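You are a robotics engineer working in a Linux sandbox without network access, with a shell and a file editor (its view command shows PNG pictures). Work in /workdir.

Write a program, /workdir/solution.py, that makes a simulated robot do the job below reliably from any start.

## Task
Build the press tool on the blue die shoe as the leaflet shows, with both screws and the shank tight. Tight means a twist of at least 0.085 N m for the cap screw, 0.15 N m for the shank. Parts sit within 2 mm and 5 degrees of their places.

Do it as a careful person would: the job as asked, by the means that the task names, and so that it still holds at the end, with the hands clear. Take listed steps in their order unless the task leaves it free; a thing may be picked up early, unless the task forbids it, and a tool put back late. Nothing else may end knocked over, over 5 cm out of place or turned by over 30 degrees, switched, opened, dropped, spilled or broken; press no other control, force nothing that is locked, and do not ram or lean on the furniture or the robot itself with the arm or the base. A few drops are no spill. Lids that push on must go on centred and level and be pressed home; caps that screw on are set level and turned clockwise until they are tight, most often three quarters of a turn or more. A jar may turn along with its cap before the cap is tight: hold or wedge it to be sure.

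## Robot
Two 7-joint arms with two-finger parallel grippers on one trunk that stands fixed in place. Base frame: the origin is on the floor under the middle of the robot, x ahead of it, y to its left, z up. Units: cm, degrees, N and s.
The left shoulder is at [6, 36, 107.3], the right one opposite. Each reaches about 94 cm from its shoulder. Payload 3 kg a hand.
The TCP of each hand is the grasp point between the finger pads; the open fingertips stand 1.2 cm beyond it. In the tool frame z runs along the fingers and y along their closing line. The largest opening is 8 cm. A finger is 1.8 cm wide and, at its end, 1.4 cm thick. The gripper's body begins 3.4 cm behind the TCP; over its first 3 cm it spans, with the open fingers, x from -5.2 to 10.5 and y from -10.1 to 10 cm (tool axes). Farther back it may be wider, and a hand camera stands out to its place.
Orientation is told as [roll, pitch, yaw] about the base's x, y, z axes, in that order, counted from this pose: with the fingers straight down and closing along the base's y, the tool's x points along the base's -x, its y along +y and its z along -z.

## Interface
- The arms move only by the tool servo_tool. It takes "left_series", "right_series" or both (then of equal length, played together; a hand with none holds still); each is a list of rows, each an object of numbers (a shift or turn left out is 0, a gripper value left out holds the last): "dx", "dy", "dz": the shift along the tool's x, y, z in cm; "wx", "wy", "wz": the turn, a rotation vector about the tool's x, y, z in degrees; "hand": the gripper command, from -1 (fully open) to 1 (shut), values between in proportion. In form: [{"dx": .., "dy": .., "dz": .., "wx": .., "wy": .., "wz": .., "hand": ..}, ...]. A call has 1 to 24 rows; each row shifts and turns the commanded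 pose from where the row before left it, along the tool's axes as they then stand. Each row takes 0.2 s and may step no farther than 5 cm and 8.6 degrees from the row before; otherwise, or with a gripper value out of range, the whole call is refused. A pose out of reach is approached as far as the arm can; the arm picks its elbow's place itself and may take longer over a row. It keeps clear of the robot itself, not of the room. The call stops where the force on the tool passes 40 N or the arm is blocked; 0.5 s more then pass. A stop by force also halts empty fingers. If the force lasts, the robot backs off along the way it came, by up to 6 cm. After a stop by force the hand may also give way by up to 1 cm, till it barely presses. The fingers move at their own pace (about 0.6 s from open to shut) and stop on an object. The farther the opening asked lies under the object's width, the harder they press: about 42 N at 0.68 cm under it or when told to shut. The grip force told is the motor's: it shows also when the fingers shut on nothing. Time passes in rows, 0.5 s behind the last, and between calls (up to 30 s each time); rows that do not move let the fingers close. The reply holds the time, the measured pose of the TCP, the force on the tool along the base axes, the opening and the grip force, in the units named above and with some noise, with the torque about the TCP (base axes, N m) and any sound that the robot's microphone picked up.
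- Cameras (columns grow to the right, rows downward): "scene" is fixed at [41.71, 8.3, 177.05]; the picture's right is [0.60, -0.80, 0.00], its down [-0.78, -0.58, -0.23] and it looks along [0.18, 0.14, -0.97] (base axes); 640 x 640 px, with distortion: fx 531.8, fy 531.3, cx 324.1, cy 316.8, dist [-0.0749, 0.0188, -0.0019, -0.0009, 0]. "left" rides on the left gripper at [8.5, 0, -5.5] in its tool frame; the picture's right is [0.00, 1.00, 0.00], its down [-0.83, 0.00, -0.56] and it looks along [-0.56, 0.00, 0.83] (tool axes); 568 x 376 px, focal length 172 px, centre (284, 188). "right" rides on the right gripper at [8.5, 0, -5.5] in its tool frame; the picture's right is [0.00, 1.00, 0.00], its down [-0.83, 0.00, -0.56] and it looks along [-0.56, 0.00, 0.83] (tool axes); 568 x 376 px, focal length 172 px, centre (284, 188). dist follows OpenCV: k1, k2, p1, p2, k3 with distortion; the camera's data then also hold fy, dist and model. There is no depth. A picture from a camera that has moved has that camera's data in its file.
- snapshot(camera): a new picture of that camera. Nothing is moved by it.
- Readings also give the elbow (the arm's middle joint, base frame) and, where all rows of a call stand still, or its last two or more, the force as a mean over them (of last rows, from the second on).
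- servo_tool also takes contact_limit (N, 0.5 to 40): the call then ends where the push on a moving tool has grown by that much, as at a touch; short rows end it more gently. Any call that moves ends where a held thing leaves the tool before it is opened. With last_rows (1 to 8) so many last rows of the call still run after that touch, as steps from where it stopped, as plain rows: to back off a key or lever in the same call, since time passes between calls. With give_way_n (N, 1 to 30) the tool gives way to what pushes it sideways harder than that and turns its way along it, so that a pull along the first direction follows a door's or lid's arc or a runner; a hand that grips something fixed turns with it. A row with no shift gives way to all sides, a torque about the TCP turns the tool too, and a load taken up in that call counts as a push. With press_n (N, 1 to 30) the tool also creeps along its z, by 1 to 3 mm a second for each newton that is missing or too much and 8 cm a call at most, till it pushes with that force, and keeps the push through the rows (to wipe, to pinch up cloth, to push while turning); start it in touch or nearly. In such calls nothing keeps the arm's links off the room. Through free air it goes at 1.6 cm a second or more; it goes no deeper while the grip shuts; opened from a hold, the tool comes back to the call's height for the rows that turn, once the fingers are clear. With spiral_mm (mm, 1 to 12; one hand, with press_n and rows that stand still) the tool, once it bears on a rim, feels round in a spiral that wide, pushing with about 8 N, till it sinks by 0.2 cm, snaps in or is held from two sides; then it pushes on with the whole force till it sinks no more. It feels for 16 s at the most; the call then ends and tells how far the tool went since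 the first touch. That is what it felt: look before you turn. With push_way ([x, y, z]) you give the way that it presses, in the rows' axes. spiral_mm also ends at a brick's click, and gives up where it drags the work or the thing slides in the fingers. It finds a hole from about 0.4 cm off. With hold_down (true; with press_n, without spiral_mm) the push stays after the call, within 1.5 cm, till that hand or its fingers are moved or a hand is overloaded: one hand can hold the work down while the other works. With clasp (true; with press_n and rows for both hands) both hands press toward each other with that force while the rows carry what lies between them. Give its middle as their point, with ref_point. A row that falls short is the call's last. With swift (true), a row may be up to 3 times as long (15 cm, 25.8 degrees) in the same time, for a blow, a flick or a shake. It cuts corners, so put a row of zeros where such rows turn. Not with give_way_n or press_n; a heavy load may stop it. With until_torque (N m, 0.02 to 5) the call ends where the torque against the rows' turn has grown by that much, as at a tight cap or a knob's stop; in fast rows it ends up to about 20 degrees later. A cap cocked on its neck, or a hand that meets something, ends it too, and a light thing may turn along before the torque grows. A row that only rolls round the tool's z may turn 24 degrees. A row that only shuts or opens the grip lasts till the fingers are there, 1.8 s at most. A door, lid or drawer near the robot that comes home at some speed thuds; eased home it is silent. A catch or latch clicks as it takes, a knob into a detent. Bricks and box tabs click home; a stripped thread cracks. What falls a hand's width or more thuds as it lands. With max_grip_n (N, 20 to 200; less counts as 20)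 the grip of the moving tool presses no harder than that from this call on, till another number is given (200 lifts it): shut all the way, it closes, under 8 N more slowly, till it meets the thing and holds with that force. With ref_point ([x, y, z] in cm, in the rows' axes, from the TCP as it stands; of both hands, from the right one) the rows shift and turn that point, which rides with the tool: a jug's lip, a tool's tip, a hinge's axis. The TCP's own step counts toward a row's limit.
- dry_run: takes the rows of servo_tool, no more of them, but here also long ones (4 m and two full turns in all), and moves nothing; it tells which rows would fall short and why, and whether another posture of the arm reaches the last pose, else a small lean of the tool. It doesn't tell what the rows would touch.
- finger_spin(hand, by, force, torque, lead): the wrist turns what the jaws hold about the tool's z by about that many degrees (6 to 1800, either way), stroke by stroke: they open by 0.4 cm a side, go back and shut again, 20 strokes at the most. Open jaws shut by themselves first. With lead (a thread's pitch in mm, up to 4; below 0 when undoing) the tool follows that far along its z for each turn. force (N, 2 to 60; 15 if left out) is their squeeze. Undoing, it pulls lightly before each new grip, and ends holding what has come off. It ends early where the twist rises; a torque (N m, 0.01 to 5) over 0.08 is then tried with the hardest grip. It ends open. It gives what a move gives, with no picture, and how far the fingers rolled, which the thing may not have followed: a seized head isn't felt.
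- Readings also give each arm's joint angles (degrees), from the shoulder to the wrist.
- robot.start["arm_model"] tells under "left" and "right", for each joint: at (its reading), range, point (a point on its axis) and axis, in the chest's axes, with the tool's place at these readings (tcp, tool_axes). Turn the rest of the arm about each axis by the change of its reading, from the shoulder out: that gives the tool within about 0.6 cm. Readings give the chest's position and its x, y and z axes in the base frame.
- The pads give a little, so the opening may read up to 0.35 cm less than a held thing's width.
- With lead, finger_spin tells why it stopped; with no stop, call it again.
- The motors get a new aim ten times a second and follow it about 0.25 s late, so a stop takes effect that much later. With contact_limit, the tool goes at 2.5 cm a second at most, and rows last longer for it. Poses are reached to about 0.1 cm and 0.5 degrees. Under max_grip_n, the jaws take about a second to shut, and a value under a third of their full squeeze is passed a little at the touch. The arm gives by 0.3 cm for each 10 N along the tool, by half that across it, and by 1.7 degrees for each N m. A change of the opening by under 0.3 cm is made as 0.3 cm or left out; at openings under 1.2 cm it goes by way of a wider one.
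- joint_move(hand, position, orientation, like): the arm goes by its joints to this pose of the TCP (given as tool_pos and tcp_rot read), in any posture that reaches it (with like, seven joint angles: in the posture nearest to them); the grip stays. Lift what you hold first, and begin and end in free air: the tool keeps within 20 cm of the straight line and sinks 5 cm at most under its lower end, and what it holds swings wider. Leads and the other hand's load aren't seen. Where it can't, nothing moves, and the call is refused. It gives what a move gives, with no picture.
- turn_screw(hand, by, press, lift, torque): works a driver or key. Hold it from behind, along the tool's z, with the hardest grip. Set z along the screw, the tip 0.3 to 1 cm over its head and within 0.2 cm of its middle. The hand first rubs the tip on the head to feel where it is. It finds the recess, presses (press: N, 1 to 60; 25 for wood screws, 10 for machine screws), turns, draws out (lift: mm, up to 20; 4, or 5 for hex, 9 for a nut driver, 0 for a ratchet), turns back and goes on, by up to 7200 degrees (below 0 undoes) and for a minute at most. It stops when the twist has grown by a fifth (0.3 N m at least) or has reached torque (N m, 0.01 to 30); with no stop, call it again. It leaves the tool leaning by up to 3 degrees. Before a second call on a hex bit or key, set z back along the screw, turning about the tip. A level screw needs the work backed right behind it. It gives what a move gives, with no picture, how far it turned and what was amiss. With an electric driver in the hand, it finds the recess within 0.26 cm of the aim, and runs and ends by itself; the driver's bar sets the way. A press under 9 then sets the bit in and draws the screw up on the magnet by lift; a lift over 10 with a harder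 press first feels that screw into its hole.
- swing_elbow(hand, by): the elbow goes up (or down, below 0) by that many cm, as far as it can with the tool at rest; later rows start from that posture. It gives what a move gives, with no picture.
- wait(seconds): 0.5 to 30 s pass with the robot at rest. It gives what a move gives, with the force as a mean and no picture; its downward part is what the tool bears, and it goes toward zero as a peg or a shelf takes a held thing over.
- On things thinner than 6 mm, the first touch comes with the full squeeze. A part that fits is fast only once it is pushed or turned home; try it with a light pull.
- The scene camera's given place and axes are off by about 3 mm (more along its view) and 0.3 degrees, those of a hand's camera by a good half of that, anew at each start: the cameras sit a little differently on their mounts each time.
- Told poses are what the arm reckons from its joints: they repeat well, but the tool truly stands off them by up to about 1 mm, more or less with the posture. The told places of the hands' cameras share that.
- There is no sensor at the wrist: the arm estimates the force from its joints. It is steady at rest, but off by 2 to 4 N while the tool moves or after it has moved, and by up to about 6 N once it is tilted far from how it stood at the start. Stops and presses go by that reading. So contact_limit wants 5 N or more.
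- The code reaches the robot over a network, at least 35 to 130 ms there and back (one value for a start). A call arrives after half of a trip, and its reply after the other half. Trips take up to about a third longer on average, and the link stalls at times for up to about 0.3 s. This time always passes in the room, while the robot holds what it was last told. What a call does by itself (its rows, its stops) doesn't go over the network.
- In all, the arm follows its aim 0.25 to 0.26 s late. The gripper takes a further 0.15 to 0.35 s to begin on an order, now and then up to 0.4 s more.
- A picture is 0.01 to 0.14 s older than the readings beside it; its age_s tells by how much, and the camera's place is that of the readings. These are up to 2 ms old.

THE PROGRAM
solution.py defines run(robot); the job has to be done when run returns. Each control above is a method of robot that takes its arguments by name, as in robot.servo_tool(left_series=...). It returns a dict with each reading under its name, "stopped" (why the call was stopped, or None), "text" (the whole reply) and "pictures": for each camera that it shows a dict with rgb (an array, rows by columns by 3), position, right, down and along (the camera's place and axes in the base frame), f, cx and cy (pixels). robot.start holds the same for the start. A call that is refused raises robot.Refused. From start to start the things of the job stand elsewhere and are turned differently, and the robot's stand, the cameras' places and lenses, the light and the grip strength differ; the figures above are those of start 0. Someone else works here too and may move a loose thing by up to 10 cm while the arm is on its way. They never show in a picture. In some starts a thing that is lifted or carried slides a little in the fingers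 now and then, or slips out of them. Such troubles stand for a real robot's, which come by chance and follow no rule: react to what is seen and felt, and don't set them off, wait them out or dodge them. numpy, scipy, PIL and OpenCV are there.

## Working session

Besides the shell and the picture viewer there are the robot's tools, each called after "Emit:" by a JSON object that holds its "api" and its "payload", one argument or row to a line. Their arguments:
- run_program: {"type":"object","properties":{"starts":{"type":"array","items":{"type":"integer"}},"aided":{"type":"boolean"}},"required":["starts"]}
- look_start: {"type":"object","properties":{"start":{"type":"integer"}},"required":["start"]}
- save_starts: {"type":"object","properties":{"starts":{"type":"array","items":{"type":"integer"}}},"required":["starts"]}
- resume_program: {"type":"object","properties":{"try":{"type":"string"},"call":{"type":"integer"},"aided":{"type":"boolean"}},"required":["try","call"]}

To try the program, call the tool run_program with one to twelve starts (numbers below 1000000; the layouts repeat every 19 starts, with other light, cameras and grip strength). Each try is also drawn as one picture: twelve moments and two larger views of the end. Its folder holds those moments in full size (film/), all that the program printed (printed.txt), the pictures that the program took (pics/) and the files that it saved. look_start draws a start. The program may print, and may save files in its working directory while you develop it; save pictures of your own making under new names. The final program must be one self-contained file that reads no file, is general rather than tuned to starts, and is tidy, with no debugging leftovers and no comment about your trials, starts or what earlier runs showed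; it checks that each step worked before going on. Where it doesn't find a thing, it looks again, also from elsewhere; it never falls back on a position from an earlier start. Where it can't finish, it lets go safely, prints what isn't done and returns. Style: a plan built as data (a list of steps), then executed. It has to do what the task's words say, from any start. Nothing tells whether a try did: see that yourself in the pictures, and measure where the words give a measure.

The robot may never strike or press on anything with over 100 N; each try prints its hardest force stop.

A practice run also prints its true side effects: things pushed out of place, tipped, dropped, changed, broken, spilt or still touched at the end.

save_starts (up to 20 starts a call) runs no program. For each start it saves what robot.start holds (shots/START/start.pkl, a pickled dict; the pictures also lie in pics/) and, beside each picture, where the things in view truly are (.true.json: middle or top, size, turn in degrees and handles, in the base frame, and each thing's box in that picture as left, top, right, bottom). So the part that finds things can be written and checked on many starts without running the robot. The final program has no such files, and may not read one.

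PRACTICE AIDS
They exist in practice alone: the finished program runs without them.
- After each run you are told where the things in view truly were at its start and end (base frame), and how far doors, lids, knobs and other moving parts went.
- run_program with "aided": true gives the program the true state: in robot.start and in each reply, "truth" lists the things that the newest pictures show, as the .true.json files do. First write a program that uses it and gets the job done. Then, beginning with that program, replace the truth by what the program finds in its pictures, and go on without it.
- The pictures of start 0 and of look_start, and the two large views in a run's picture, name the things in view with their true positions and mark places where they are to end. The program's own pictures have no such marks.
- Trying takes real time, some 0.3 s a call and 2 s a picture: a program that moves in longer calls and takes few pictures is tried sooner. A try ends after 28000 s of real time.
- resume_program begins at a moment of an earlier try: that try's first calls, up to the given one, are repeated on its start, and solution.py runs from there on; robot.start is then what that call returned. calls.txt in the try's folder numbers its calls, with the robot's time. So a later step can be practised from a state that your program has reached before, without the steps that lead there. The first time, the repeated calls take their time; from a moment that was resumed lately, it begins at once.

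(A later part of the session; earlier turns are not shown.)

Emit:
{"api": "run_program", "payload": {
  "starts": [63,64,68],
  "aided": true
}}

```text
start 63: the program ran to its end; ended at 1019 s after 601 calls; force stops 0; side effects: ds bridge is still touched; picture: runs/036_start63/film.png
truly, at the start (base frame, cm): guide pillar middle [54.3, 24.7, 79.3], turned -89.0 degrees; die bush middle [69.7, -3.1, 75.1], turned -24.0 degrees; die spring middle [55.5, 4.1, 75.5], turned -103.0 degrees; punch middle [54.4, 20.2, 77.3], turned -89.0 degrees; guide pillar middle [49.5, 24.6, 79.3], turned -89.0 degrees; die bush middle [72.3, -15.1, 75.1], turned 129.0 degrees; die spring middle [67.3, 24.3, 75.5], turned 25.0 degrees; punch middle [49.6, 20.1, 77.3], turned -89.0 degrees; stripper plate middle [48.2, -33.1, 75.8], turned -108.0 degrees; punch plate middle [55.1, -35.4, 76.0], turned -108.0 degrees; clamp bridge middle [61.9, -37.6, 76.3], turned -108.0 degrees; cap screw middle [54.5, 16.2, 76.7], turned -89.0 degrees; cap screw middle [49.7, 16.1, 76.7], turned -89.0 degrees; shank middle [52.2, 11.2, 77.6], turned -89.0 degrees; hex driver middle [74.8, -33.0, 80.9], turned -111.0 degrees; white tool block middle [52.0, 17.2, 75.3], turned -89.0 degrees
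truly, at the end (base frame, cm): guide pillar middle [54.3, 24.7, 79.3], turned -89.0 degrees; die bush middle [69.7, -3.1, 75.1], turned -24.0 degrees; punch middle [54.4, 20.2, 77.3], turned -89.0 degrees; guide pillar middle [49.5, 24.6, 79.3], turned -89.0 degrees; die bush middle [72.3, -15.1, 75.1], turned 129.0 degrees; die spring middle [67.3, 24.3, 75.5], turned 25.0 degrees; stripper plate middle [48.2, -33.1, 75.8], turned -108.0 degrees; punch plate middle [55.1, -35.4, 76.0], turned -108.0 degrees; clamp bridge middle [61.0, -13.0, 85.9], turned -90.0 degrees; hex driver middle [74.8, -33.0, 80.9], turned -111.0 degrees; wooden rest middle [55.1, -35.4, 74.7], turned -108.0 degrees; driver stand middle [75.0, -32.9, 76.0], turned -111.0 degrees; leaflet middle [94.1, -17.2, 87.3], turned -83.0 degrees; white tool block middle [52.0, 17.2, 75.3], turned -89.0 degrees
62 TUMBLED ([61.4, 0.2, 74.9], 0)
114 READY lean 2 TRUE err [ 0.08 -0.11  0.14] y90.0 t2
164 TUMBLED ([59.6, -1.4, 75.5], 158)
322 r: the right arm did not get there: it fell short
338 READY lean 48 TRUE err [-0.01  0.    0.01] y-90.0 t0
392 TUMBLED ([71.6, 15.9, 74.9], 180)
540 READY lean 0 TRUE err [ 0.07 -0.06  0.13] y-90.0 t0
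550 TUMBLED ([70.0, 11.9, 74.9], 0)
598 READY lean 0 TRUE err [ 0.06 -0.06  0.15] y-90.0 t0
598 The press tool is built.
601 END pi32.2 pi44.4 bu12.0 bu11.4 pl23.9y-18 sp13.0 sp24.4 pl24.0y-18 pu32.6 pu35.5 br2.3y0 sc27.2 sc34.2 sh26.9

start 64: the program ran to its end; ended at 1163 s after 711 calls; force stops 0; side effects: ds bridge is still touched; picture: runs/036_start64/film.png
truly, at the start (base frame, cm): guide pillar middle [56.2, 31.7, 79.3], turned -115.0 degrees; die bush middle [52.9, 10.1, 75.1], turned 76.0 degrees; die spring middle [69.8, 6.6, 75.5], turned 34.0 degrees; punch middle [54.3, 27.6, 77.3], turned -115.0 degrees; guide pillar middle [51.9, 33.7, 79.3], turned -115.0 degrees; die bush middle [54.3, 1.1, 75.1], turned -19.0 degrees; die spring middle [49.5, -1.9, 75.5], turned 17.0 degrees; punch middle [49.9, 29.6, 77.3], turned -115.0 degrees; stripper plate middle [48.1, -18.4, 75.8], turned -108.0 degrees; punch plate middle [54.9, -20.6, 76.0], turned -108.0 degrees; clamp bridge middle [61.8, -22.9, 76.3], turned -108.0 degrees; cap screw middle [52.6, 24.0, 76.7], turned -115.0 degrees; cap screw middle [48.2, 26.0, 76.7], turned -115.0 degrees; shank middle [48.3, 20.5, 77.6], turned -115.0 degrees; wooden rest middle [54.9, -20.6, 74.7], turned -108.0 degrees; white tool block middle [50.8, 25.9, 75.3], turned -115.0 degrees
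truly, at the end (base frame, cm): die bush middle [51.1, 11.3, 75.1], turned -1.0 degrees; die spring middle [69.8, 6.6, 75.5], turned 34.0 degrees; die bush middle [54.3, 1.1, 75.1], turned -19.0 degrees; die spring middle [49.5, -1.9, 75.5], turned 17.0 degrees; stripper plate middle [48.1, -18.4, 75.8], turned -108.0 degrees; punch plate middle [54.9, -20.6, 76.0], turned -108.0 degrees; clamp bridge middle [61.0, 2.1, 86.0], turned -90.0 degrees; cap screw middle [48.2, 26.0, 76.7], turned -115.0 degrees; shank middle [48.3, 20.5, 77.6], turned -115.0 degrees; wooden rest middle [54.9, -20.6, 74.7], turned -108.0 degrees; white tool block middle [50.8, 25.9, 75.3], turned -115.0 degrees; leaflet middle [89.5, 5.4, 87.3], turned -82.0 degrees; hex driver middle [83.2, -24.4, 80.9], turned -108.0 degrees; driver stand middle [83.4, -24.3, 76.0], turned -108.0 degrees
61 TUMBLED ([50.9, 7.9, 74.9], 0)
101 r: the fingers met something over the clamp bridge
131 r: the fingers met something over the clamp bridge
157 r: the fingers met something over the clamp bridge
186 r: the fingers met something over the clamp bridge
230 READY lean 0 TRUE err [-0.05 -0.02  0.08] y-90.0 t0
240 TUMBLED ([69.1, 16.8, 74.9], 0)
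287 READY lean 0 TRUE err [-0.02 -0.06  0.03] y-90.0 t0
296 TUMBLED ([66.1, 29.1, 74.9], 180)
506 READY lean 0 TRUE err [ 0.03 -0.03  0.03] y-90.0 t0
516 TUMBLED ([60.6, 24.2, 74.9], 180)
708 READY lean 0 TRUE err [ 0.   -0.11  0.04] y-90.0 t0
708 The press tool is built.
711 END pi24.0 pi36.2 bu7.3 bu6.9 pl24.2y-18 sp10.0 sp12.6 pl24.2y-18 pu25.3 pu28.1 br2.4y0 sc21.3 sc27.9 sh23.8

start 68: the program ran to its end; ended at 904 s after 537 calls; force stops 0; side effects: ds bridge is still touched; picture: runs/036_start68/film.png
truly, at the start (base frame, cm): guide pillar middle [69.5, 39.9, 79.3], turned -74.0 degrees; die bush middle [75.2, -4.7, 75.1], turned -127.0 degrees; die spring middle [49.1, 8.8, 75.5], turned 61.0 degrees; punch middle [70.7, 35.5, 77.3], turned -74.0 degrees; guide pillar middle [64.9, 38.5, 79.3], turned -74.0 degrees; die bush middle [54.2, 16.8, 75.1], turned -138.0 degrees; die spring middle [49.7, 32.1, 75.5], turned 51.0 degrees; punch middle [66.1, 34.2, 77.3], turned -74.0 degrees; stripper plate middle [52.3, -18.7, 75.8], turned -100.0 degrees; punch plate middle [59.4, -19.9, 76.0], turned -100.0 degrees; clamp bridge middle [66.5, -21.2, 76.3], turned -100.0 degrees; cap screw middle [71.9, 31.7, 76.7], turned -74.0 degrees; cap screw middle [67.3, 30.4, 76.7], turned -74.0 degrees; shank middle [71.0, 26.2, 77.6], turned -74.0 degrees; white tool block middle [69.3, 32.0, 75.3], turned -74.0 degrees; wooden rest middle [59.4, -19.9, 74.7], turned -100.0 degrees
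truly, at the end (base frame, cm): guide pillar middle [69.5, 39.9, 79.3], turned -74.0 degrees; die bush middle [75.2, -4.7, 75.1], turned -127.0 degrees; die spring middle [49.1, 8.8, 75.5], turned 61.0 degrees; punch middle [70.7, 35.5, 77.3], turned -74.0 degrees; guide pillar middle [64.9, 38.5, 79.3], turned -74.0 degrees; die bush middle [54.2, 19.2, 75.1], turned -138.0 degrees; die spring middle [49.7, 32.1, 75.5], turned 51.0 degrees; punch middle [66.1, 34.2, 77.3], turned -74.0 degrees; stripper plate middle [52.3, -18.7, 75.8], turned -100.0 degrees; punch plate middle [59.4, -19.9, 76.0], turned -100.0 degrees; clamp bridge middle [54.2, 2.7, 83.0], turned -146.0 degrees; cap screw middle [71.9, 31.7, 76.7], turned -74.0 degrees; cap screw middle [67.3, 30.4, 76.7], turned -74.0 degrees; shank middle [71.0, 26.2, 77.6], turned -74.0 degrees; wooden rest middle [59.4, -19.9, 74.7], turned -100.0 degrees; new wheel middle [65.0, 67.0, 75.6], turned -90.0 degrees
60 TUMBLED ([56.3, 16.0, 74.9], 180)
262 READY lean 0 TRUE err [0.05 0.02 0.1 ] y-90.0 t0
272 TUMBLED ([58.1, 31.5, 74.9], 180)
465 READY lean 0 TRUE err [ 0.05 -0.01  0.16] y-90.0 t0
475 TUMBLED ([50.7, 2.1, 74.9], 180)
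522 r: the right arm did not get there: stopped in row 11 (right hand): the arm was blocked
524 r: the right arm did not get there: stopped in row 2 (right hand): the arm was blocked
526 r: the right arm did not get there: stopped in row 2 (right hand): the arm was blocked
528 r: the right arm did not get there: stopped in row 2 (right hand): the arm was blocked (forearm on something outside)
530 r: the right arm did not get there: stopped in row 2 (right hand): the arm was blocked (forearm on something outside)
532 r: the right arm did not get there: stopped in row 2 (right hand): the arm was blocked
534 Not done: r; t
537 END pi30.3 pi42.7 bu12.4 bu10.7 pl24.9y-10 sp17.5 sp21.8 pl23.7y-10 pu30.9 pu33.9 br11.8/126y-56 sc25.7 sc32.8 sh26.0
```

```bash
cd /workdir && ls && ls src dev bak | head -100 && wc -l src/*.py && cat /tmp/fk/*.txt | tail -70
```

```text
__pycache__
bak
dev
pics
runs
shots
solution.py
src
start0
bak:
solution_032.py
solution_034.py
src_020
src_021
src_022
src_023
src_026
src_027
src_029
src_031
src_032
src_034

dev:
base0.py
build.sh
c_feat.py
c_feat2.py
c_locate.py
cal.py
drops.py
ed.py
edge.py
exp1.py
exp2.py
exp_drop.py
exp_elbow.py
exp_grip.py
exp_tumble.py
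fake.py
geo.py
hops.py
inject.py
lay.py
lg.sh
mini.py
mont.py
pv.py
refit.py
replay.py
show.py
sol.py
t_bias.py
t_end.py
t_feat.py
t_guide.py
t_hold.py
t_locate.py
t_locs.py
t_push.py
t_score.py
t_shank.py
t_shank2.py
t_slide.py
t_z.py
wrap.py

src:
a_head.py
b_parts.py
c_vision.py
d_locate.py
e_arm.py
f_bench.py
g_handling.py
h_screws.py
i_plan.py
    51 src/a_head.py
   255 src/b_parts.py
   316 src/c_vision.py
   189 src/d_locate.py
   252 src/e_arm.py
   396 src/f_bench.py
   443 src/g_handling.py
   146 src/h_screws.py
    44 src/i_plan.py
  2092 total
layout 3 ok drops 5 pushes 2 calls 620 23s
layout 4 ok drops 1 pushes 1 calls 533 20s
layout 5 ok drops 0 pushes 0 calls 509 13s
layout 6 ok drops 13 pushes 5 calls 1096 40s
layout 7 ok drops 3 pushes 1 calls 572 21s
layout 8 ok drops 7 pushes 5 calls 841 41s
layout 9 ok drops 2 pushes 0 calls 549 18s
layout 10 ok drops 3 pushes 2 calls 641 20s
layout 11 ok drops 0 pushes 0 calls 492 11s
layout 12 FAIL drops 5 pushes 13 calls 658 97s
  DROP hex driver at [80.4 -7.9 74. ] tilt 90
  push hex driver to [78.9 -5.3 75.4] right lean 20
  push hex driver to [78.1 -2.4 75.4] right lean 0
  push hex driver to [76.6 -5.  75.4] left lean 14
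  push hex driver to [79.6 -5.  75.4] right lean 14
tighten the left cap screw: the hex driver is not in its stand
  push hex driver to [82.   3.7 75.4] right lean 8
  push hex driver to [81.2  0.8 75.4] left lean 20
  push hex driver to [82.7  3.4 75.4] right lean 8
  push hex driver to [83.5  6.2 75.4] right lean 20
  push hex driver to [85.   3.6 75.4] left lean 8
  push hex driver to [86.5  6.2 75.4] left lean 20
  push hex driver to [86.5  3.2 75.4] left lean 20
  push hex driver to [87.3  0.3 75.4] left lean 20
tighten the left cap screw: the hex driver cannot be reached where it is
Not done: tighten the left cap screw; tighten the right cap screw; put the hex driver back; put in the shank; 
layout 13 ok drops 3 pushes 0 calls 640 29s
layout 14 FAIL drops 8 pushes 1 calls 698 156s
  DROP hex driver at [84.3  9.1 74. ] tilt 90
tighten the right cap screw: the hex driver cannot be reached where it is
Not done: tighten the right cap screw; put the hex driver back; put in the shank; run down the shank; tighten 
layout 15 ok drops 4 pushes 0 calls 663 20s
layout 16 ok drops 4 pushes 1 calls 599 25s
layout 17 ok drops 2 pushes 0 calls 539 18s
layout 18 ok drops 6 pushes 0 calls 720 45s
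layout 0 ok drops 3 pushes 2 calls 601 20s
layout 1 ok drops 7 pushes 6 calls 803 43s
layout 2 ok drops 5 pushes 3 calls 750 45s
layout 3 ok drops 1 pushes 0 calls 541 15s
layout 4 ok drops 4 pushes 0 calls 593 19s
layout 5 FAIL drops 4 pushes 0 calls 550 96s
  DROP hex driver at [ 91.3 -18.5  74. ] tilt 90
tighten the left cap screw: the hex driver cannot be reached where it is
Not done: tighten the left cap screw; tighten the right cap screw; put the hex driver back; put in the shank; 
layout 6 ok drops 2 pushes 1 calls 552 15s
layout 7 FAIL drops 3 pushes 0 calls 490 81s
  DROP hex driver at [ 96.5 -20.   74. ] tilt 90
tighten the left cap screw: the hex driver cannot be reached where it is
Not done: tighten the left cap screw; tighten the right cap screw; put the hex driver back; put in the shank; 
layout 8 ok drops 4 pushes 0 calls 581 17s
layout 9 ok drops 2 pushes 0 calls 576 22s
layout 10 ok drops 2 pushes 0 calls 573 13s
layout 11 ok drops 4 pushes 2 calls 625 33s
layout 12 ok drops 6 pushes 4 calls 733 34s
layout 13 ok drops 2 pushes 0 calls 665 25s
layout 14 ok drops 0 pushes 0 calls 540 14s
layout 15 ok drops 3 pushes 0 calls 583 18s
layout 16 FAIL drops 3 pushes 0 calls 382 178s
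  DROP cap screw at [76.8  4.4 74. ] tilt 85
put in the left cap screw: the cap screw cannot be reached where it is
Not done: put in the left cap screw; put in the right cap screw; line up the bridge; run down the left cap scr
layout 17 ok drops 10 pushes 2 calls 1442 30s
layout 18 ok drops 3 pushes 6 calls 665 45s
layout 0 ok drops 3 pushes 0 calls 581 18s
layout 1 ok drops 8 pushes 7 calls 790 50s
layout 2 ok drops 7 pushes 5 calls 813 32s
layout 3 ok drops 5 pushes 1 calls 681 34s
layout 4 ok drops 5 pushes 2 calls 713 27s
layout 5 ok drops 2 pushes 0 calls 554 17s
layout 6 ok drops 7 pushes 2 calls 729 28s
```

```bash
cd /workdir && grep -c " ok " /tmp/fk/*.txt; grep -c FAIL /tmp/fk/*.txt; cat src/a_head.py src/b_parts.py
```

```text
/tmp/fk/1.txt:16
/tmp/fk/2.txt:16
/tmp/fk/3.txt:7
/tmp/fk/1.txt:3
/tmp/fk/2.txt:3
/tmp/fk/3.txt:0
"""Builds the press tool on the blue die shoe. Lengths are in cm, angles in degrees."""
import re
from contextlib import suppress
from copy import copy
from dataclasses import dataclass, field
from itertools import chain, product

import cv2
import numpy as np
from scipy.optimize import least_squares
from scipy.spatial import KDTree
from scipy.spatial.transform import Rotation

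UP = np.array([0.0, 0.0, 1.0])
FINGERS_DOWN = np.diag([-1.0, 1.0, -1.0])
TABLE = 74.0
PLATE_REST = TABLE + 1.4


class Trouble(Exception):
    """A step did not go as it should."""


def unit(v):
    v = np.asarray(v, float)
    return v / np.maximum(np.linalg.norm(v, axis=-1, keepdims=True), 1e-9)


def wrap(angle, period=360.0):
    return (angle + period / 2) % period - period / 2


def turn(vector):
    return cv2.Rodrigues(np.radians(np.asarray(vector, float)))[0]


def turn_of(matrix):
    return Rotation.from_matrix(matrix).as_rotvec(degrees=True)


def heading(yaw):
    return np.array([np.cos(np.radians(yaw)), np.sin(np.radians(yaw)), 0.0])


def bearing(v):
    return float(np.degrees(np.arctan2(v[1], v[0])))


def tool_axes(yaw, lean=0.0):
    """Fingers down, turned by yaw; a lean over 0 tips the hand toward its camera's side."""
    return turn([0, 0, yaw]) @ turn([0, -lean, 0]) @ FINGERS_DOWN


# ----------------------------------------------------------------------------------------------------------- the parts

@dataclass(frozen=True)
class Kind:
    """A shape with its origin in the middle of its foot: a box, or a stack of cylinders."""
    name: str
    colour: str
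    height: float
    box: tuple = ()      # length, width
    drums: tuple = ()    # (from z, to z, radius) each
    rings: tuple = ()    # (x, radius) of each circle that shows on the top face
    recess: tuple = ()   # length and depth of a groove across the foot of a box
    grip: float = 0.0    # height of the TCP over the foot when it is carried
    step: int = 10       # the turn after which it can be taken or set down alike

    @property
    def width(self):
        return self.box[1] if self.box else 2 * self.drums[-1][2]

    @property
    def turns(self):
        return range(0, 360, 180 if self.box else self.step)

    @property
    def reversible(self):
        return len(self.drums) == 1

    @property
    def stands(self):
        """Whether it stands safely on the bare bench."""
        return len(self.drums) < 2 and self.height < 2 * self.width


def pairs(*rings):
    return tuple((side * x, radius) for x, radius in rings for side in (-1, 1))


PILLAR_X, PUNCH_X, SCREW_X = 6.2, 1.5, 3.7
SHOE = Kind("die shoe", "blue", 2.4, box=(17, 8), rings=pairs((PILLAR_X, 0.7), (PUNCH_X, 1.01)))
LUG = Kind("shoe's lug", "blue", 0.9, box=(2.2, 4))
BOLT = Kind("shoe's bolt", "grey", 0.55, drums=((0, 0.55, 0.58),))
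BLOCK = Kind("tool block", "white", 2.6, box=(19, 9))
REST = Kind("wooden rest", "brown", 0.6, box=(12, 21))
RAIL = Kind("rest's rail", "brown", 0.8, box=(0.8, 21))
STAND = Kind("driver stand", "white", 4.0, box=(6, 6), rings=((0, 0.42),))
DRIVER = Kind("hex driver", "orange", 12.6, drums=((0, 7, 0.25), (7, 12.1, 1.43)), rings=((0, 1.07),),
              grip=10.4, step=45)
PILLAR = Kind("guide pillar", "grey", 9.0, drums=((0, 9, 0.7),), rings=((0, 0.55),), grip=7.4)
BUSH = Kind("die bush", "brass", 2.2, drums=((0, 2.2, 1.0),), rings=((0, 0.36),), grip=2.35)
SPRING = Kind("die spring", "red", 3.0, drums=((0, 3, 1.13),), rings=((0, 0.8),), grip=2.5)
PUNCH = Kind("punch", "grey", 5.5, drums=((0, 4.7, 0.3), (4.7, 5.5, 0.6)), grip=5.75)
SCREW = Kind("cap screw", "grey", 3.1, drums=((0, 2.5, 0.3), (2.5, 3.1, 0.5)), rings=((0, 0.28),), grip=3.4)
SHANK = Kind("shank", "grey", 3.9, drums=((0, 0.9, 0.5), (0.9, 3.9, 1.25)), rings=((0, 1.1),), grip=3.2)
STRIPPER = Kind("stripper plate", "grey", 0.8, box=(15.2, 4), grip=0.8,
                rings=pairs((PILLAR_X, 0.78), (PUNCH_X, 0.38)))
PUNCH_PLATE = Kind("punch plate", "grey", 1.2, box=(15.2, 4), grip=0.9,
                   rings=pairs((PILLAR_X, 0.78), (PUNCH_X, 0.38), (SCREW_X, 0.34)))
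BRIDGE = Kind("clamp bridge", "yellow", 1.8, box=(9.6, 3.6), recess=(4.3, 0.8), grip=1.7,
              rings=pairs((SCREW_X, 0.36)) + ((0, 0.53),))
SHOE_FIXINGS = [(kind, (side * 9.6, 0, z)) for kind, z in ((LUG, 0), (BOLT, LUG.height)) for side in (-1, 1)]
REST_PIECES = [(REST, (0, 0, 0)), (RAIL, (-3.6, 0, REST.height)), (RAIL, (3.6, 0, REST.height))]
BLOCK_PLACES = [(PILLAR, (-7.5, 2.4, 0.8)), (PILLAR, (-7.5, -2.4, 0.8)),
                (PUNCH, (-3, 2.4, 0.55)), (PUNCH, (-3, -2.4, 0.55)),
                (SCREW, (1, 2.4, 1.2)), (SCREW, (1, -2.4, 1.2)), (SHANK, (6, 0, 1.7))]


@dataclass(eq=False)
class Pose:
    pos: np.ndarray
    axes: np.ndarray = field(default_factory=lambda: np.eye(3))

    def __matmul__(self, other):
        return Pose(self.out(other.pos), self.axes @ other.axes)

    def inverse(self):
        return Pose(-self.pos @ self.axes, self.axes.T)

    def out(self, points):
        return np.asarray(points, float) @ self.axes.T + self.pos

    def into(self, points):
        return (np.asarray(points, float) - self.pos) @ self.axes

    def shifted(self, by):
        return Pose(self.pos + by, self.axes)

    @property
    def yaw(self):
        return bearing(self.axes[:, 0])

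    @property
    def tilt(self):
        return float(np.degrees(np.arccos(np.clip(self.axes[2, 2], -1, 1))))


def upright(x, y, z, yaw=0.0):
    return Pose(np.array([x, y, z], float), turn([0, 0, yaw]))


def end_over_end(kind):
    return Pose(kind.height * UP, turn([0, 180, 0]))


def on_end(kind, pose):
    return bool(kind.box) and abs(pose.axes[2, 0]) > 0.8


DRIVER_IN_STAND = upright(0, 0, 0.55, 22.5)


@dataclass(eq=False)
class Thing:
    kind: Kind
    pose: Pose
    built: bool = False
    holder: "Thing" = None
    doubt: float = 0.0      # how far it may have gone from pose
    handled: bool = False   # once the fingers have been at it, it may lie in any way

    @property
    def middle(self):
        return self.pose.out(self.kind.height / 2 * UP)

    @property
    def top(self):
        return self.pose.out(skin(self.kind))[:, 2].max()

    @property
    def ways_up(self):
        """Its pose, and the same end over end where both ends are alike."""
        return [self.pose] + [self.pose @ end_over_end(self.kind)] * self.kind.reversible

    def contains(self, points):
        local = self.pose.into(points)
        if self.kind.box:
            return (np.abs(local - self.kind.height / 2 * UP) < np.array([*self.kind.box, self.kind.height]) / 2).all(1)
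        return np.any([(local[:, 2] > low) & (local[:, 2] < high) & (np.hypot(*local[:, :2].T) < radius)
                       for low, high, radius in self.kind.drums], 0)

    def hides(self, points, eye, margin=0.15):
        """Which of the points lie in or behind it, as seen from eye."""
        near = self.pose.into(points)
        rays = self.pose.into(eye) - near + 1e-9

        def between(axis, low, high):
            return np.sort(np.clip((np.array([[low], [high]]) - near[:, axis]) / rays[:, axis], 0, 1), 0)

        if self.kind.box:
            spans = [between(axis, -size / 2 - margin, size / 2 + margin) for axis, size in enumerate(self.kind.box)]
            enter, leave = np.stack(spans + [between(2, 0, self.kind.height)], 1)
            return enter.max(0) < leave.min(0)
        hidden = np.zeros(len(near), bool)
        nearest = -(near[:, :2] * rays[:, :2]).sum(1) / (rays[:, :2] ** 2).sum(1)
        for low, high, radius in self.kind.drums:
            enter, leave = between(2, low, high)
            passes = near + np.clip(nearest, enter, leave)[:, None] * rays
            hidden |= (enter < leave) & (np.hypot(*passes[:, :2].T) < radius + margin)
        return hidden


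def arc(centre, radius, count, start=0.0, span=2 * np.pi):
    angle = start + span * (np.arange(count) + 0.5) / count
    cos, sin = np.cos(angle), np.sin(angle)
    return np.asarray(centre) + radius * np.c_[cos, sin, 0 * cos], np.c_[-sin, cos, 0 * cos]


def line(a, b, count):
    a, b = np.asarray(a, float), np.asarray(b, float)
    return a + (b - a) * (np.arange(count)[:, None] + 0.5) / count, np.tile(unit(b - a), (count, 1))


def joined(pieces):
    return np.vstack([piece[0] for piece in pieces]), np.vstack([piece[1] for piece in pieces])


def recess_outline(kind, eye):
    x, y = kind.recess[0] / 2, kind.width / 2
    return joined([line((side * x, -y, 0), (side * x, y, 0), 13 * (unit(eye)[2] < -0.25)) for side in (-1, 1)])


def box_outline(kind, eye):
    near, far = (kind.height, 0) if eye[2] > 0 else (0, kind.height)
    pieces = [arc((x, 0, near), radius, 12) for x, radius in kind.rings if not 0 < eye[2] < kind.height]
    corners = np.array([[-1, -1], [1, -1], [1, 1], [-1, 1]]) * kind.box / 2
    for a, b in zip(corners, np.roll(corners, -1, 0)):
        count = int(10 + np.linalg.norm(b - a))
        pieces.append(line((*a, near), (*b, near), count))
        if (eye[:2] - a) @ unit(a + b) > 0.1 * abs(eye[2]):
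            pieces.append(line((*a, far), (*b, far), count // 2))
    length, depth = kind.recess or (0, 0)
    points, tangents = joined(pieces + [recess_outline(kind, eye)] if depth else pieces)
    points[:, 2] = np.maximum(points[:, 2], depth * (np.abs(points[:, 0]) < length / 2))
    return points, tangents


def outline(kind, eye):
    """Points and tangents of the edges that show from eye, all in the part's frame."""
    if kind.box:
        return box_outline(kind, eye)
    top = kind.height
    pieces = [arc((x, 0, top), radius, 12) for x, radius in kind.rings if eye[2] > top]
    toward, far = np.arctan2(eye[1], eye[0]), max(np.hypot(*eye[:2]), 1e-6)
    for low, high, radius in kind.drums:
        half = np.arccos(min(radius / far, 1.0))
        for angle in (toward - half, toward + half) if half else ():
            x, y = radius * np.cos(angle), radius * np.sin(angle)
            pieces.append(line((x, y, low + 0.1), (x, y, high - 0.1), int(3 + 2.5 * (high - low))))
        for z, faces_eye in [(low + 0.08, eye[2] < low)] + [(top - 0.08, eye[2] > top)] * (high == top):
            if faces_eye:
                pieces.append(arc((0, 0, z), radius, 14, toward + half, 2 * (np.pi - half)))
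            elif half:
                pieces.append(arc((0, 0, z), radius, 8, toward - half, 2 * half))
    points, tangents = joined(pieces)
    shows = ~Thing(kind, upright(0, 0, 0)).hides(points, eye, -0.05)
    return points[shows], tangents[shows]


def core(kind):
    """Points spread through the inside of a part."""
    if kind.box:
        return np.array([(x * kind.box[0], y * kind.box[1], kind.height / 2)
                         for x in (-0.45, -0.17, 0.17, 0.45) for y in (-0.33, 0.33)])
    low = kind.drums[-1][0] if kind is DRIVER else 0
    return np.linspace(low + 0.3, kind.height - 0.3, 6)[:, None] * UP


def skin(kind):
    """Points all over a part's top and sides, for keeping clear of it."""
    if kind.box:
        axes = [np.linspace(-size / 2, size / 2, int(size) + 2) for size in kind.box]
        return np.stack(np.meshgrid(*axes, [0, kind.height]), -1).reshape(-1, 3)
    return np.vstack([arc((0, 0, z), radius, 10)[0] for low, high, radius in kind.drums
                      for z in np.linspace(low, high, int(high - low) + 2)])


def skins(things):
    return np.vstack([np.zeros((0, 3))] + [thing.pose.out(skin(thing.kind)) for thing in things])


def resting(kind, spot, yaw, tilt=0.0):
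    """The pose of a part whose middle is over the spot and whose lowest point is level with it."""
    axes = turn([0, 0, yaw]) @ turn([0, tilt, 0])
    rims = [z * axes[2, 2] - radius * abs(axes[2, 0]) for low, high, radius in kind.drums for z in (low, high)]
    lowest = min(rims or skin(kind) @ axes[2])
    return Pose(np.r_[spot[:2] - kind.height / 2 * axes[:2, 2], spot[2] - lowest], axes)


def lying_tilt(kind):
    """How far from upright a part comes to lie: on its back, on its head and its tip, or on a long drum."""
    if kind.box:
        return 180
    (_, _, thin), (low, high, thick) = kind.drums[0], kind.drums[-1]
    return 90 - (np.degrees(np.arctan2(thick - thin, low)) if high - low < 1 else 0)
```

```bash
cd /workdir && cat src/e_arm.py
```

```text
# -------------------------------------------------------------------------------------------------------------- moving

# The hand without its fingers, as (lowest corner, highest corner) in the tool frame.
HAND_BOXES = [((-2.0, -10.2, -6), (2.0, 10.2, -3.4)), ((-3.2, -10.4, -10.5), (3.2, 10.4, -6)),
              ((-5.25, -1.7, -8.5), (-2.9, 1.7, -4.4)), ((7.0, -1.3, -8), (10.6, 1.3, -4.7)),
              ((2, -0.6, -10), (7, 0.6, -7))]
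WIDEST = 8.0
NOTCH = 6      # the turn between two readings of the torque
INWARD = 25    # the first joint's reading less the third's, with the upper arm pointing at the work


def hand_clearance(tool, opening, points, forearm):
    """How near the fingers, and the rest of the hand and arm, come to the points and the bench."""
    def gap(boxes, near):
        low, high = np.array(boxes).transpose(1, 0, 2)[:, :, None]
        local = tool.into(near)
        return np.linalg.norm(np.maximum(np.maximum(low - local, local - high), 0), axis=2).min(initial=9.0)

    def lowest(boxes):
        return tool.pos[2] + (np.array(boxes) * tool.axes[2]).min(1).sum(1).min()

    fingers = finger_boxes(opening)
    balls = [(tool.out([0, 0, -12]), 5.0), (tool.out([0, 0, -17]), 6.0), *zip(forearm, (7.0, 6.0))]
    return gap(fingers, points[points[:, 2] > lowest(fingers) - 0.05]) * (lowest(fingers) > TABLE), min(
        gap(HAND_BOXES, points), lowest(HAND_BOXES) - TABLE,
        *[np.linalg.norm(points - middle, axis=1).min(initial=middle[2] - TABLE) - radius for middle, radius in balls])


class Hand:
    """One arm with its gripper and camera."""

    def __init__(self, robot, side):
        self.robot, self.side = robot, side
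        self.sign = 1 if side == "left" else -1
        self.reply = robot.start
        model = robot.start["arm_model"][side]
        joints = np.array(model["point"], float)
        self.shoulder = joints[1] + robot.start["chest position"]
        self.arm_length = np.linalg.norm(joints[3] - joints[1]) + np.linalg.norm(joints[4] - joints[3])
        to_tool, last_axis = np.array(model["tcp"]) - joints[5], np.array(model["axis"][6])
        self.wrist_back = abs(to_tool @ last_axis)
        self.wrist_aside = np.linalg.norm(np.cross(to_tool, last_axis))
        self.aim = self.pose
        self.camera_in_tool = self.pose.inverse() @ View(robot.start["pictures"][side]).told
        self.mount = np.zeros(6)

    def read(self, name):
        return np.array(self.reply[f"{self.side}_{name}"], float)

    @property
    def pose(self):
        turned = Rotation.from_euler("xyz", self.read("tcp_rot"), degrees=True).as_matrix()
        return Pose(self.read("tool_pos"), turned @ FINGERS_DOWN)

    @property
    def opening(self):
        return float(self.read("grip_width"))

    def wrist(self, tool):
        """Where the wrist is when it lies as near to the shoulder as it can."""
        toward = unit(tool.into(self.shoulder) * [1, 1, 0])
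        return tool.out(self.wrist_aside * toward - self.wrist_back * UP)

    def forearm(self, tool):
        """Where the forearm ends: at the wrist, and in the bracket on its inner side."""
        wrist = self.wrist(tool)
        return wrist, wrist - 7 * self.sign * unit(np.cross(UP, wrist - self.shoulder))

    def spare_reach(self, tool):
        return self.arm_length - np.linalg.norm(self.wrist(tool) - self.shoulder)

    def within_reach(self, tool, spare=0.8):
        """The pose, drawn level toward the shoulder as far as the arm needs it."""
        for _ in range(3):
            tool = tool.shifted(max(spare - self.spare_reach(tool), 0) * unit((self.shoulder - tool.pos) * [1, 1, 0]))
        return tool

    def easy_yaw(self, point):
        """The yaw at which the last joint is in the middle of its range."""
        return bearing(point - self.shoulder) - 55 * self.sign

    def yaw_of(self, tool):
        easy = self.easy_yaw(tool.pos)
        return easy + wrap(bearing(tool.axes[:, 1]) - 90 - easy)

    def wound(self, tool):
        """How far the last joint is from the middle of its range."""
        return self.yaw_of(tool) - self.easy_yaw(tool.pos)

    @property
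    def skewed(self):
        """Whether the shoulder has wandered so far that the elbow may swing out."""
        angles = self.read("joint angles")
        return abs(angles[0] - angles[2] - INWARD) > 20

    def unskew(self):
        """Brings the shoulder back, with the tool at rest in free air."""
        like, facing = self.read("joint angles"), -self.sign * bearing(self.pose.pos - self.shoulder)
        like[1] *= np.cos(np.radians(like[2]))
        like[[0, 2, 4]] = (facing + INWARD) / 2, (facing - INWARD) / 2, 0
        self.reply = self.robot.joint_move(hand=self.side, position=self.read("tool_pos").tolist(),
                                           orientation=self.read("tcp_rot").tolist(), like=like.tolist())
        self.aim = self.pose
        self.check_arrival()

    def way(self, start, end, step, swing=8.0):
        """Poses along a straight line, turning the way that the last joint allows."""
        yaws = self.yaw_of(start), self.yaw_of(end)
        first, last = turn([0, 0, -yaws[0]]) @ start.axes, turn([0, 0, -yaws[1]]) @ end.axes
        tip = turn_of(first.T @ last)
        count = int(np.ceil(max(np.linalg.norm(end.pos - start.pos) / step,
                                (abs(yaws[1] - yaws[0]) + np.linalg.norm(tip)) / swing, 1)))
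        return [Pose(start.pos + t * (end.pos - start.pos),
                     turn([0, 0, yaws[0] + t * (yaws[1] - yaws[0])]) @ first @ turn(t * tip))
                for t in np.arange(1, count + 1) / count]

    def series(self, poses, opening=None):
        """The rows that lead from the aim through the poses."""
        changes = [a.inverse() @ b for a, b in zip([self.aim] + poses, poses)]
        grip = {} if opening is None else {"hand": float(np.clip(1 - 2 * opening / WIDEST, -1, 1))}
        return {f"{self.side}_series": [
            dict(zip(("dx", "dy", "dz", "wx", "wy", "wz"), np.round([*change.pos, *turn_of(change.axes)], 5).tolist()),
                 **grip) for change in changes]}

    def follow(self, poses, opening=None, **options):
        """Plays the poses as rows; gives the reason of a stop, if any."""
        for begin in range(0, len(poses), 24):
            self.reply = self.robot.servo_tool(**self.series(poses[begin:begin + 24], opening), **options)
            self.aim = self.pose if self.reply["stopped"] else poses[begin:begin + 24][-1]
            if self.reply["stopped"]:
                return self.reply["stopped"]
        return None

    def glide(self, poses, opening=None):
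        """Follows poses that lie in free air."""
        self.follow(poses + poses[-1:], opening)
        self.check_arrival()

    def check_arrival(self):
        stopped = self.reply["stopped"]
        if stopped or np.linalg.norm(self.pose.pos - self.aim.pos) > 1.2:
            self.aim = self.pose
            raise Trouble(f"the {self.side} arm did not get there: {(stopped or 'it fell short').split(';')[0]}")

    def reaches(self, goals):
        """Whether the arm would get to the last goal by way of the others, coming to each from above."""
        poses = [self.aim]
        for goal in goals:
            poses += [self.within_reach(pose, 2) for pose in self.way(poses[-1], goal.shifted(10 * UP), 99, 55)]
            poses.append(goal)
        verdict = self.robot.dry_run(**self.series(poses[1:]))["text"]
        return not re.search(rf"short: row [\d, ]*\b{len(poses) - 1}\b", verdict)

    def move(self, *goals, step=4.0, opening=None, point=(0, 0, 0)):
        """Goes through free air, and learns by how much the arm misses its aim at that tool point."""
        poses = [self.aim]
        for goal in goals:
            poses += poses[1:][-1:] + [self.within_reach(pose, 0.2) for pose in self.way(poses[-1], goal, step)]
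        poses[-1:] = self.way(poses[-2], poses[-1], 1.5, 4.0)
        self.glide(poses[1:], opening)
        axes = self.aim.axes @ turn(0.25 * turn_of(self.aim.axes.T @ self.pose.axes))
        self.aim = Pose(0.6 * self.aim.out(point) + 0.4 * self.pose.out(point) - axes @ point, axes)

    def settle(self, goal):
        """Creeps level till the readings agree with the goal."""
        for _ in range(6):
            miss, twist = (goal.pos - self.pose.pos) * [1, 1, 0], turn_of(goal.axes @ self.pose.axes.T) * UP
            if np.linalg.norm(miss) < 0.03 and abs(twist[2]) < 0.35:
                break
            self.follow([Pose(self.aim.pos + 0.8 * miss, turn(0.8 * twist) @ self.aim.axes)])

    def back_off(self, by, step=0.7):
        """Draws back from where it has pressed or turned, and takes its aim from where it comes to rest."""
        self.follow(self.way(self.aim, self.aim.shifted(by), step))
        self.aim = self.pose

    def feel(self, *goals, limit=7.0, step=0.3):
        """Goes slowly by the goals till the push has grown by limit; tells whether it touched."""
        legs = zip((self.aim,) + goals, goals)
        return bool(self.follow([pose for leg in legs for pose in self.way(*leg, step)], contact_limit=limit))

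    def roll(self, start, angle, rate=22.0):
        """Poses from start that only turn about the tool's z."""
        count = int(np.ceil(abs(angle) / rate))
        return [start @ upright(0, 0, 0, angle * k / count) for k in range(count + 1)]

    def twist(self, pivot, angle):
        """Turns clockwise about the vertical through pivot; gives the torque that resists."""
        self.follow([upright(*pivot, -angle) @ upright(*pivot).inverse() @ self.aim])
        return self.read("ft_torque")[2]

    def idle_torque(self, pivot):
        """What the torque reads while nothing resists."""
        return np.mean([self.twist(pivot, way * NOTCH) for way in (-1, -1, 1, 1) * 2])

    def wind(self, pivot, notches, torque, count):
        """Turns notch by notch till the mean of count readings is over the torque; tells whether it came to that."""
        readings = []
        for _ in range(notches):
            readings.append(self.twist(pivot, NOTCH))
            if len(readings) >= count and np.mean(readings[-count:]) > torque:
                return True
        return False

    def fingers(self, opening):
        """Opens or shuts the fingers, from a little higher up where they rub."""
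        for _ in range(3):
            if not self.follow([self.aim] * 2, opening):
                return
            self.back_off(0.2 * UP)

    def look(self):
        self.reply = self.robot.wait(seconds=0.5)
        return View(self.robot.snapshot(camera=self.side)["pictures"][self.side], self)

    def calibrate(self, views, shoe):
        """Finds how the camera sits on the hand from the shoe and the fingers; gives the shoe's pose."""
        def shoe_at(x, number):
            return Pose(shoe.pos + x[6:9] + x[10:].reshape(-1, 3)[number], turn([0, 0, x[9]]) @ shoe.axes)

        def misses(x):
            parts = [0.6 * x / slack]
            for number, points, on_shoe, pixels, across, weight in found:
                view = views[number]
                view.remount(x[:6])
                seen = view.project((shoe_at(x, number) if on_shoe else view.tool).out(points))
                parts.append(((seen - pixels) * across).sum(1) * weight)
            return np.concatenate(parts)

        shoe = Pose(np.r_[shoe.pos[:2], TABLE], shoe.axes)
        shoes = [refine([view], SHOE, shoe, (1, 1, 0.3, 0, 0, 3), search([view], SHOE, shoe, 1.3, range(-3, 4)))[0]
                 for view in views]
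        slack = np.array([0.18, 0.18, 0.22] + [0.15] * 3 + [1, 1, 0.06, 2] + [0.03] * 3 * len(views))
        x = np.r_[self.mount, np.zeros(len(slack) - 6)]
        for finger_reach in (0, 0, 3, 2, 1.5):
            found = []
            for number, (view, pose) in enumerate(zip(views, shoes)):
                view.remount(x[:6])
                points, tangents = seen_outline(view, SHOE, pose)
                found.append((number, pose.into(points), True, *view.edges(points, tangents, 2)))
                if finger_reach:
                    points, tangents = finger_outline(view.opening)
                    found.append((number, points, False, *view.edges(
                        view.tool.out(points), tangents @ view.tool.axes.T, finger_reach, masked=False)))
            x = least_squares(misses, x, loss="soft_l1", f_scale=0.3, max_nfev=10).x
            shoes = [shoe_at(x, number) for number in range(len(views))]
        if np.mean(np.abs(misses(x)) < 0.7) < 0.8:
            raise Trouble(f"the pictures of the {self.side} camera do not agree")
        self.mount = x[:6]
        return Pose(np.r_[shoes[0].pos[:2], TABLE], shoes[0].axes)
```

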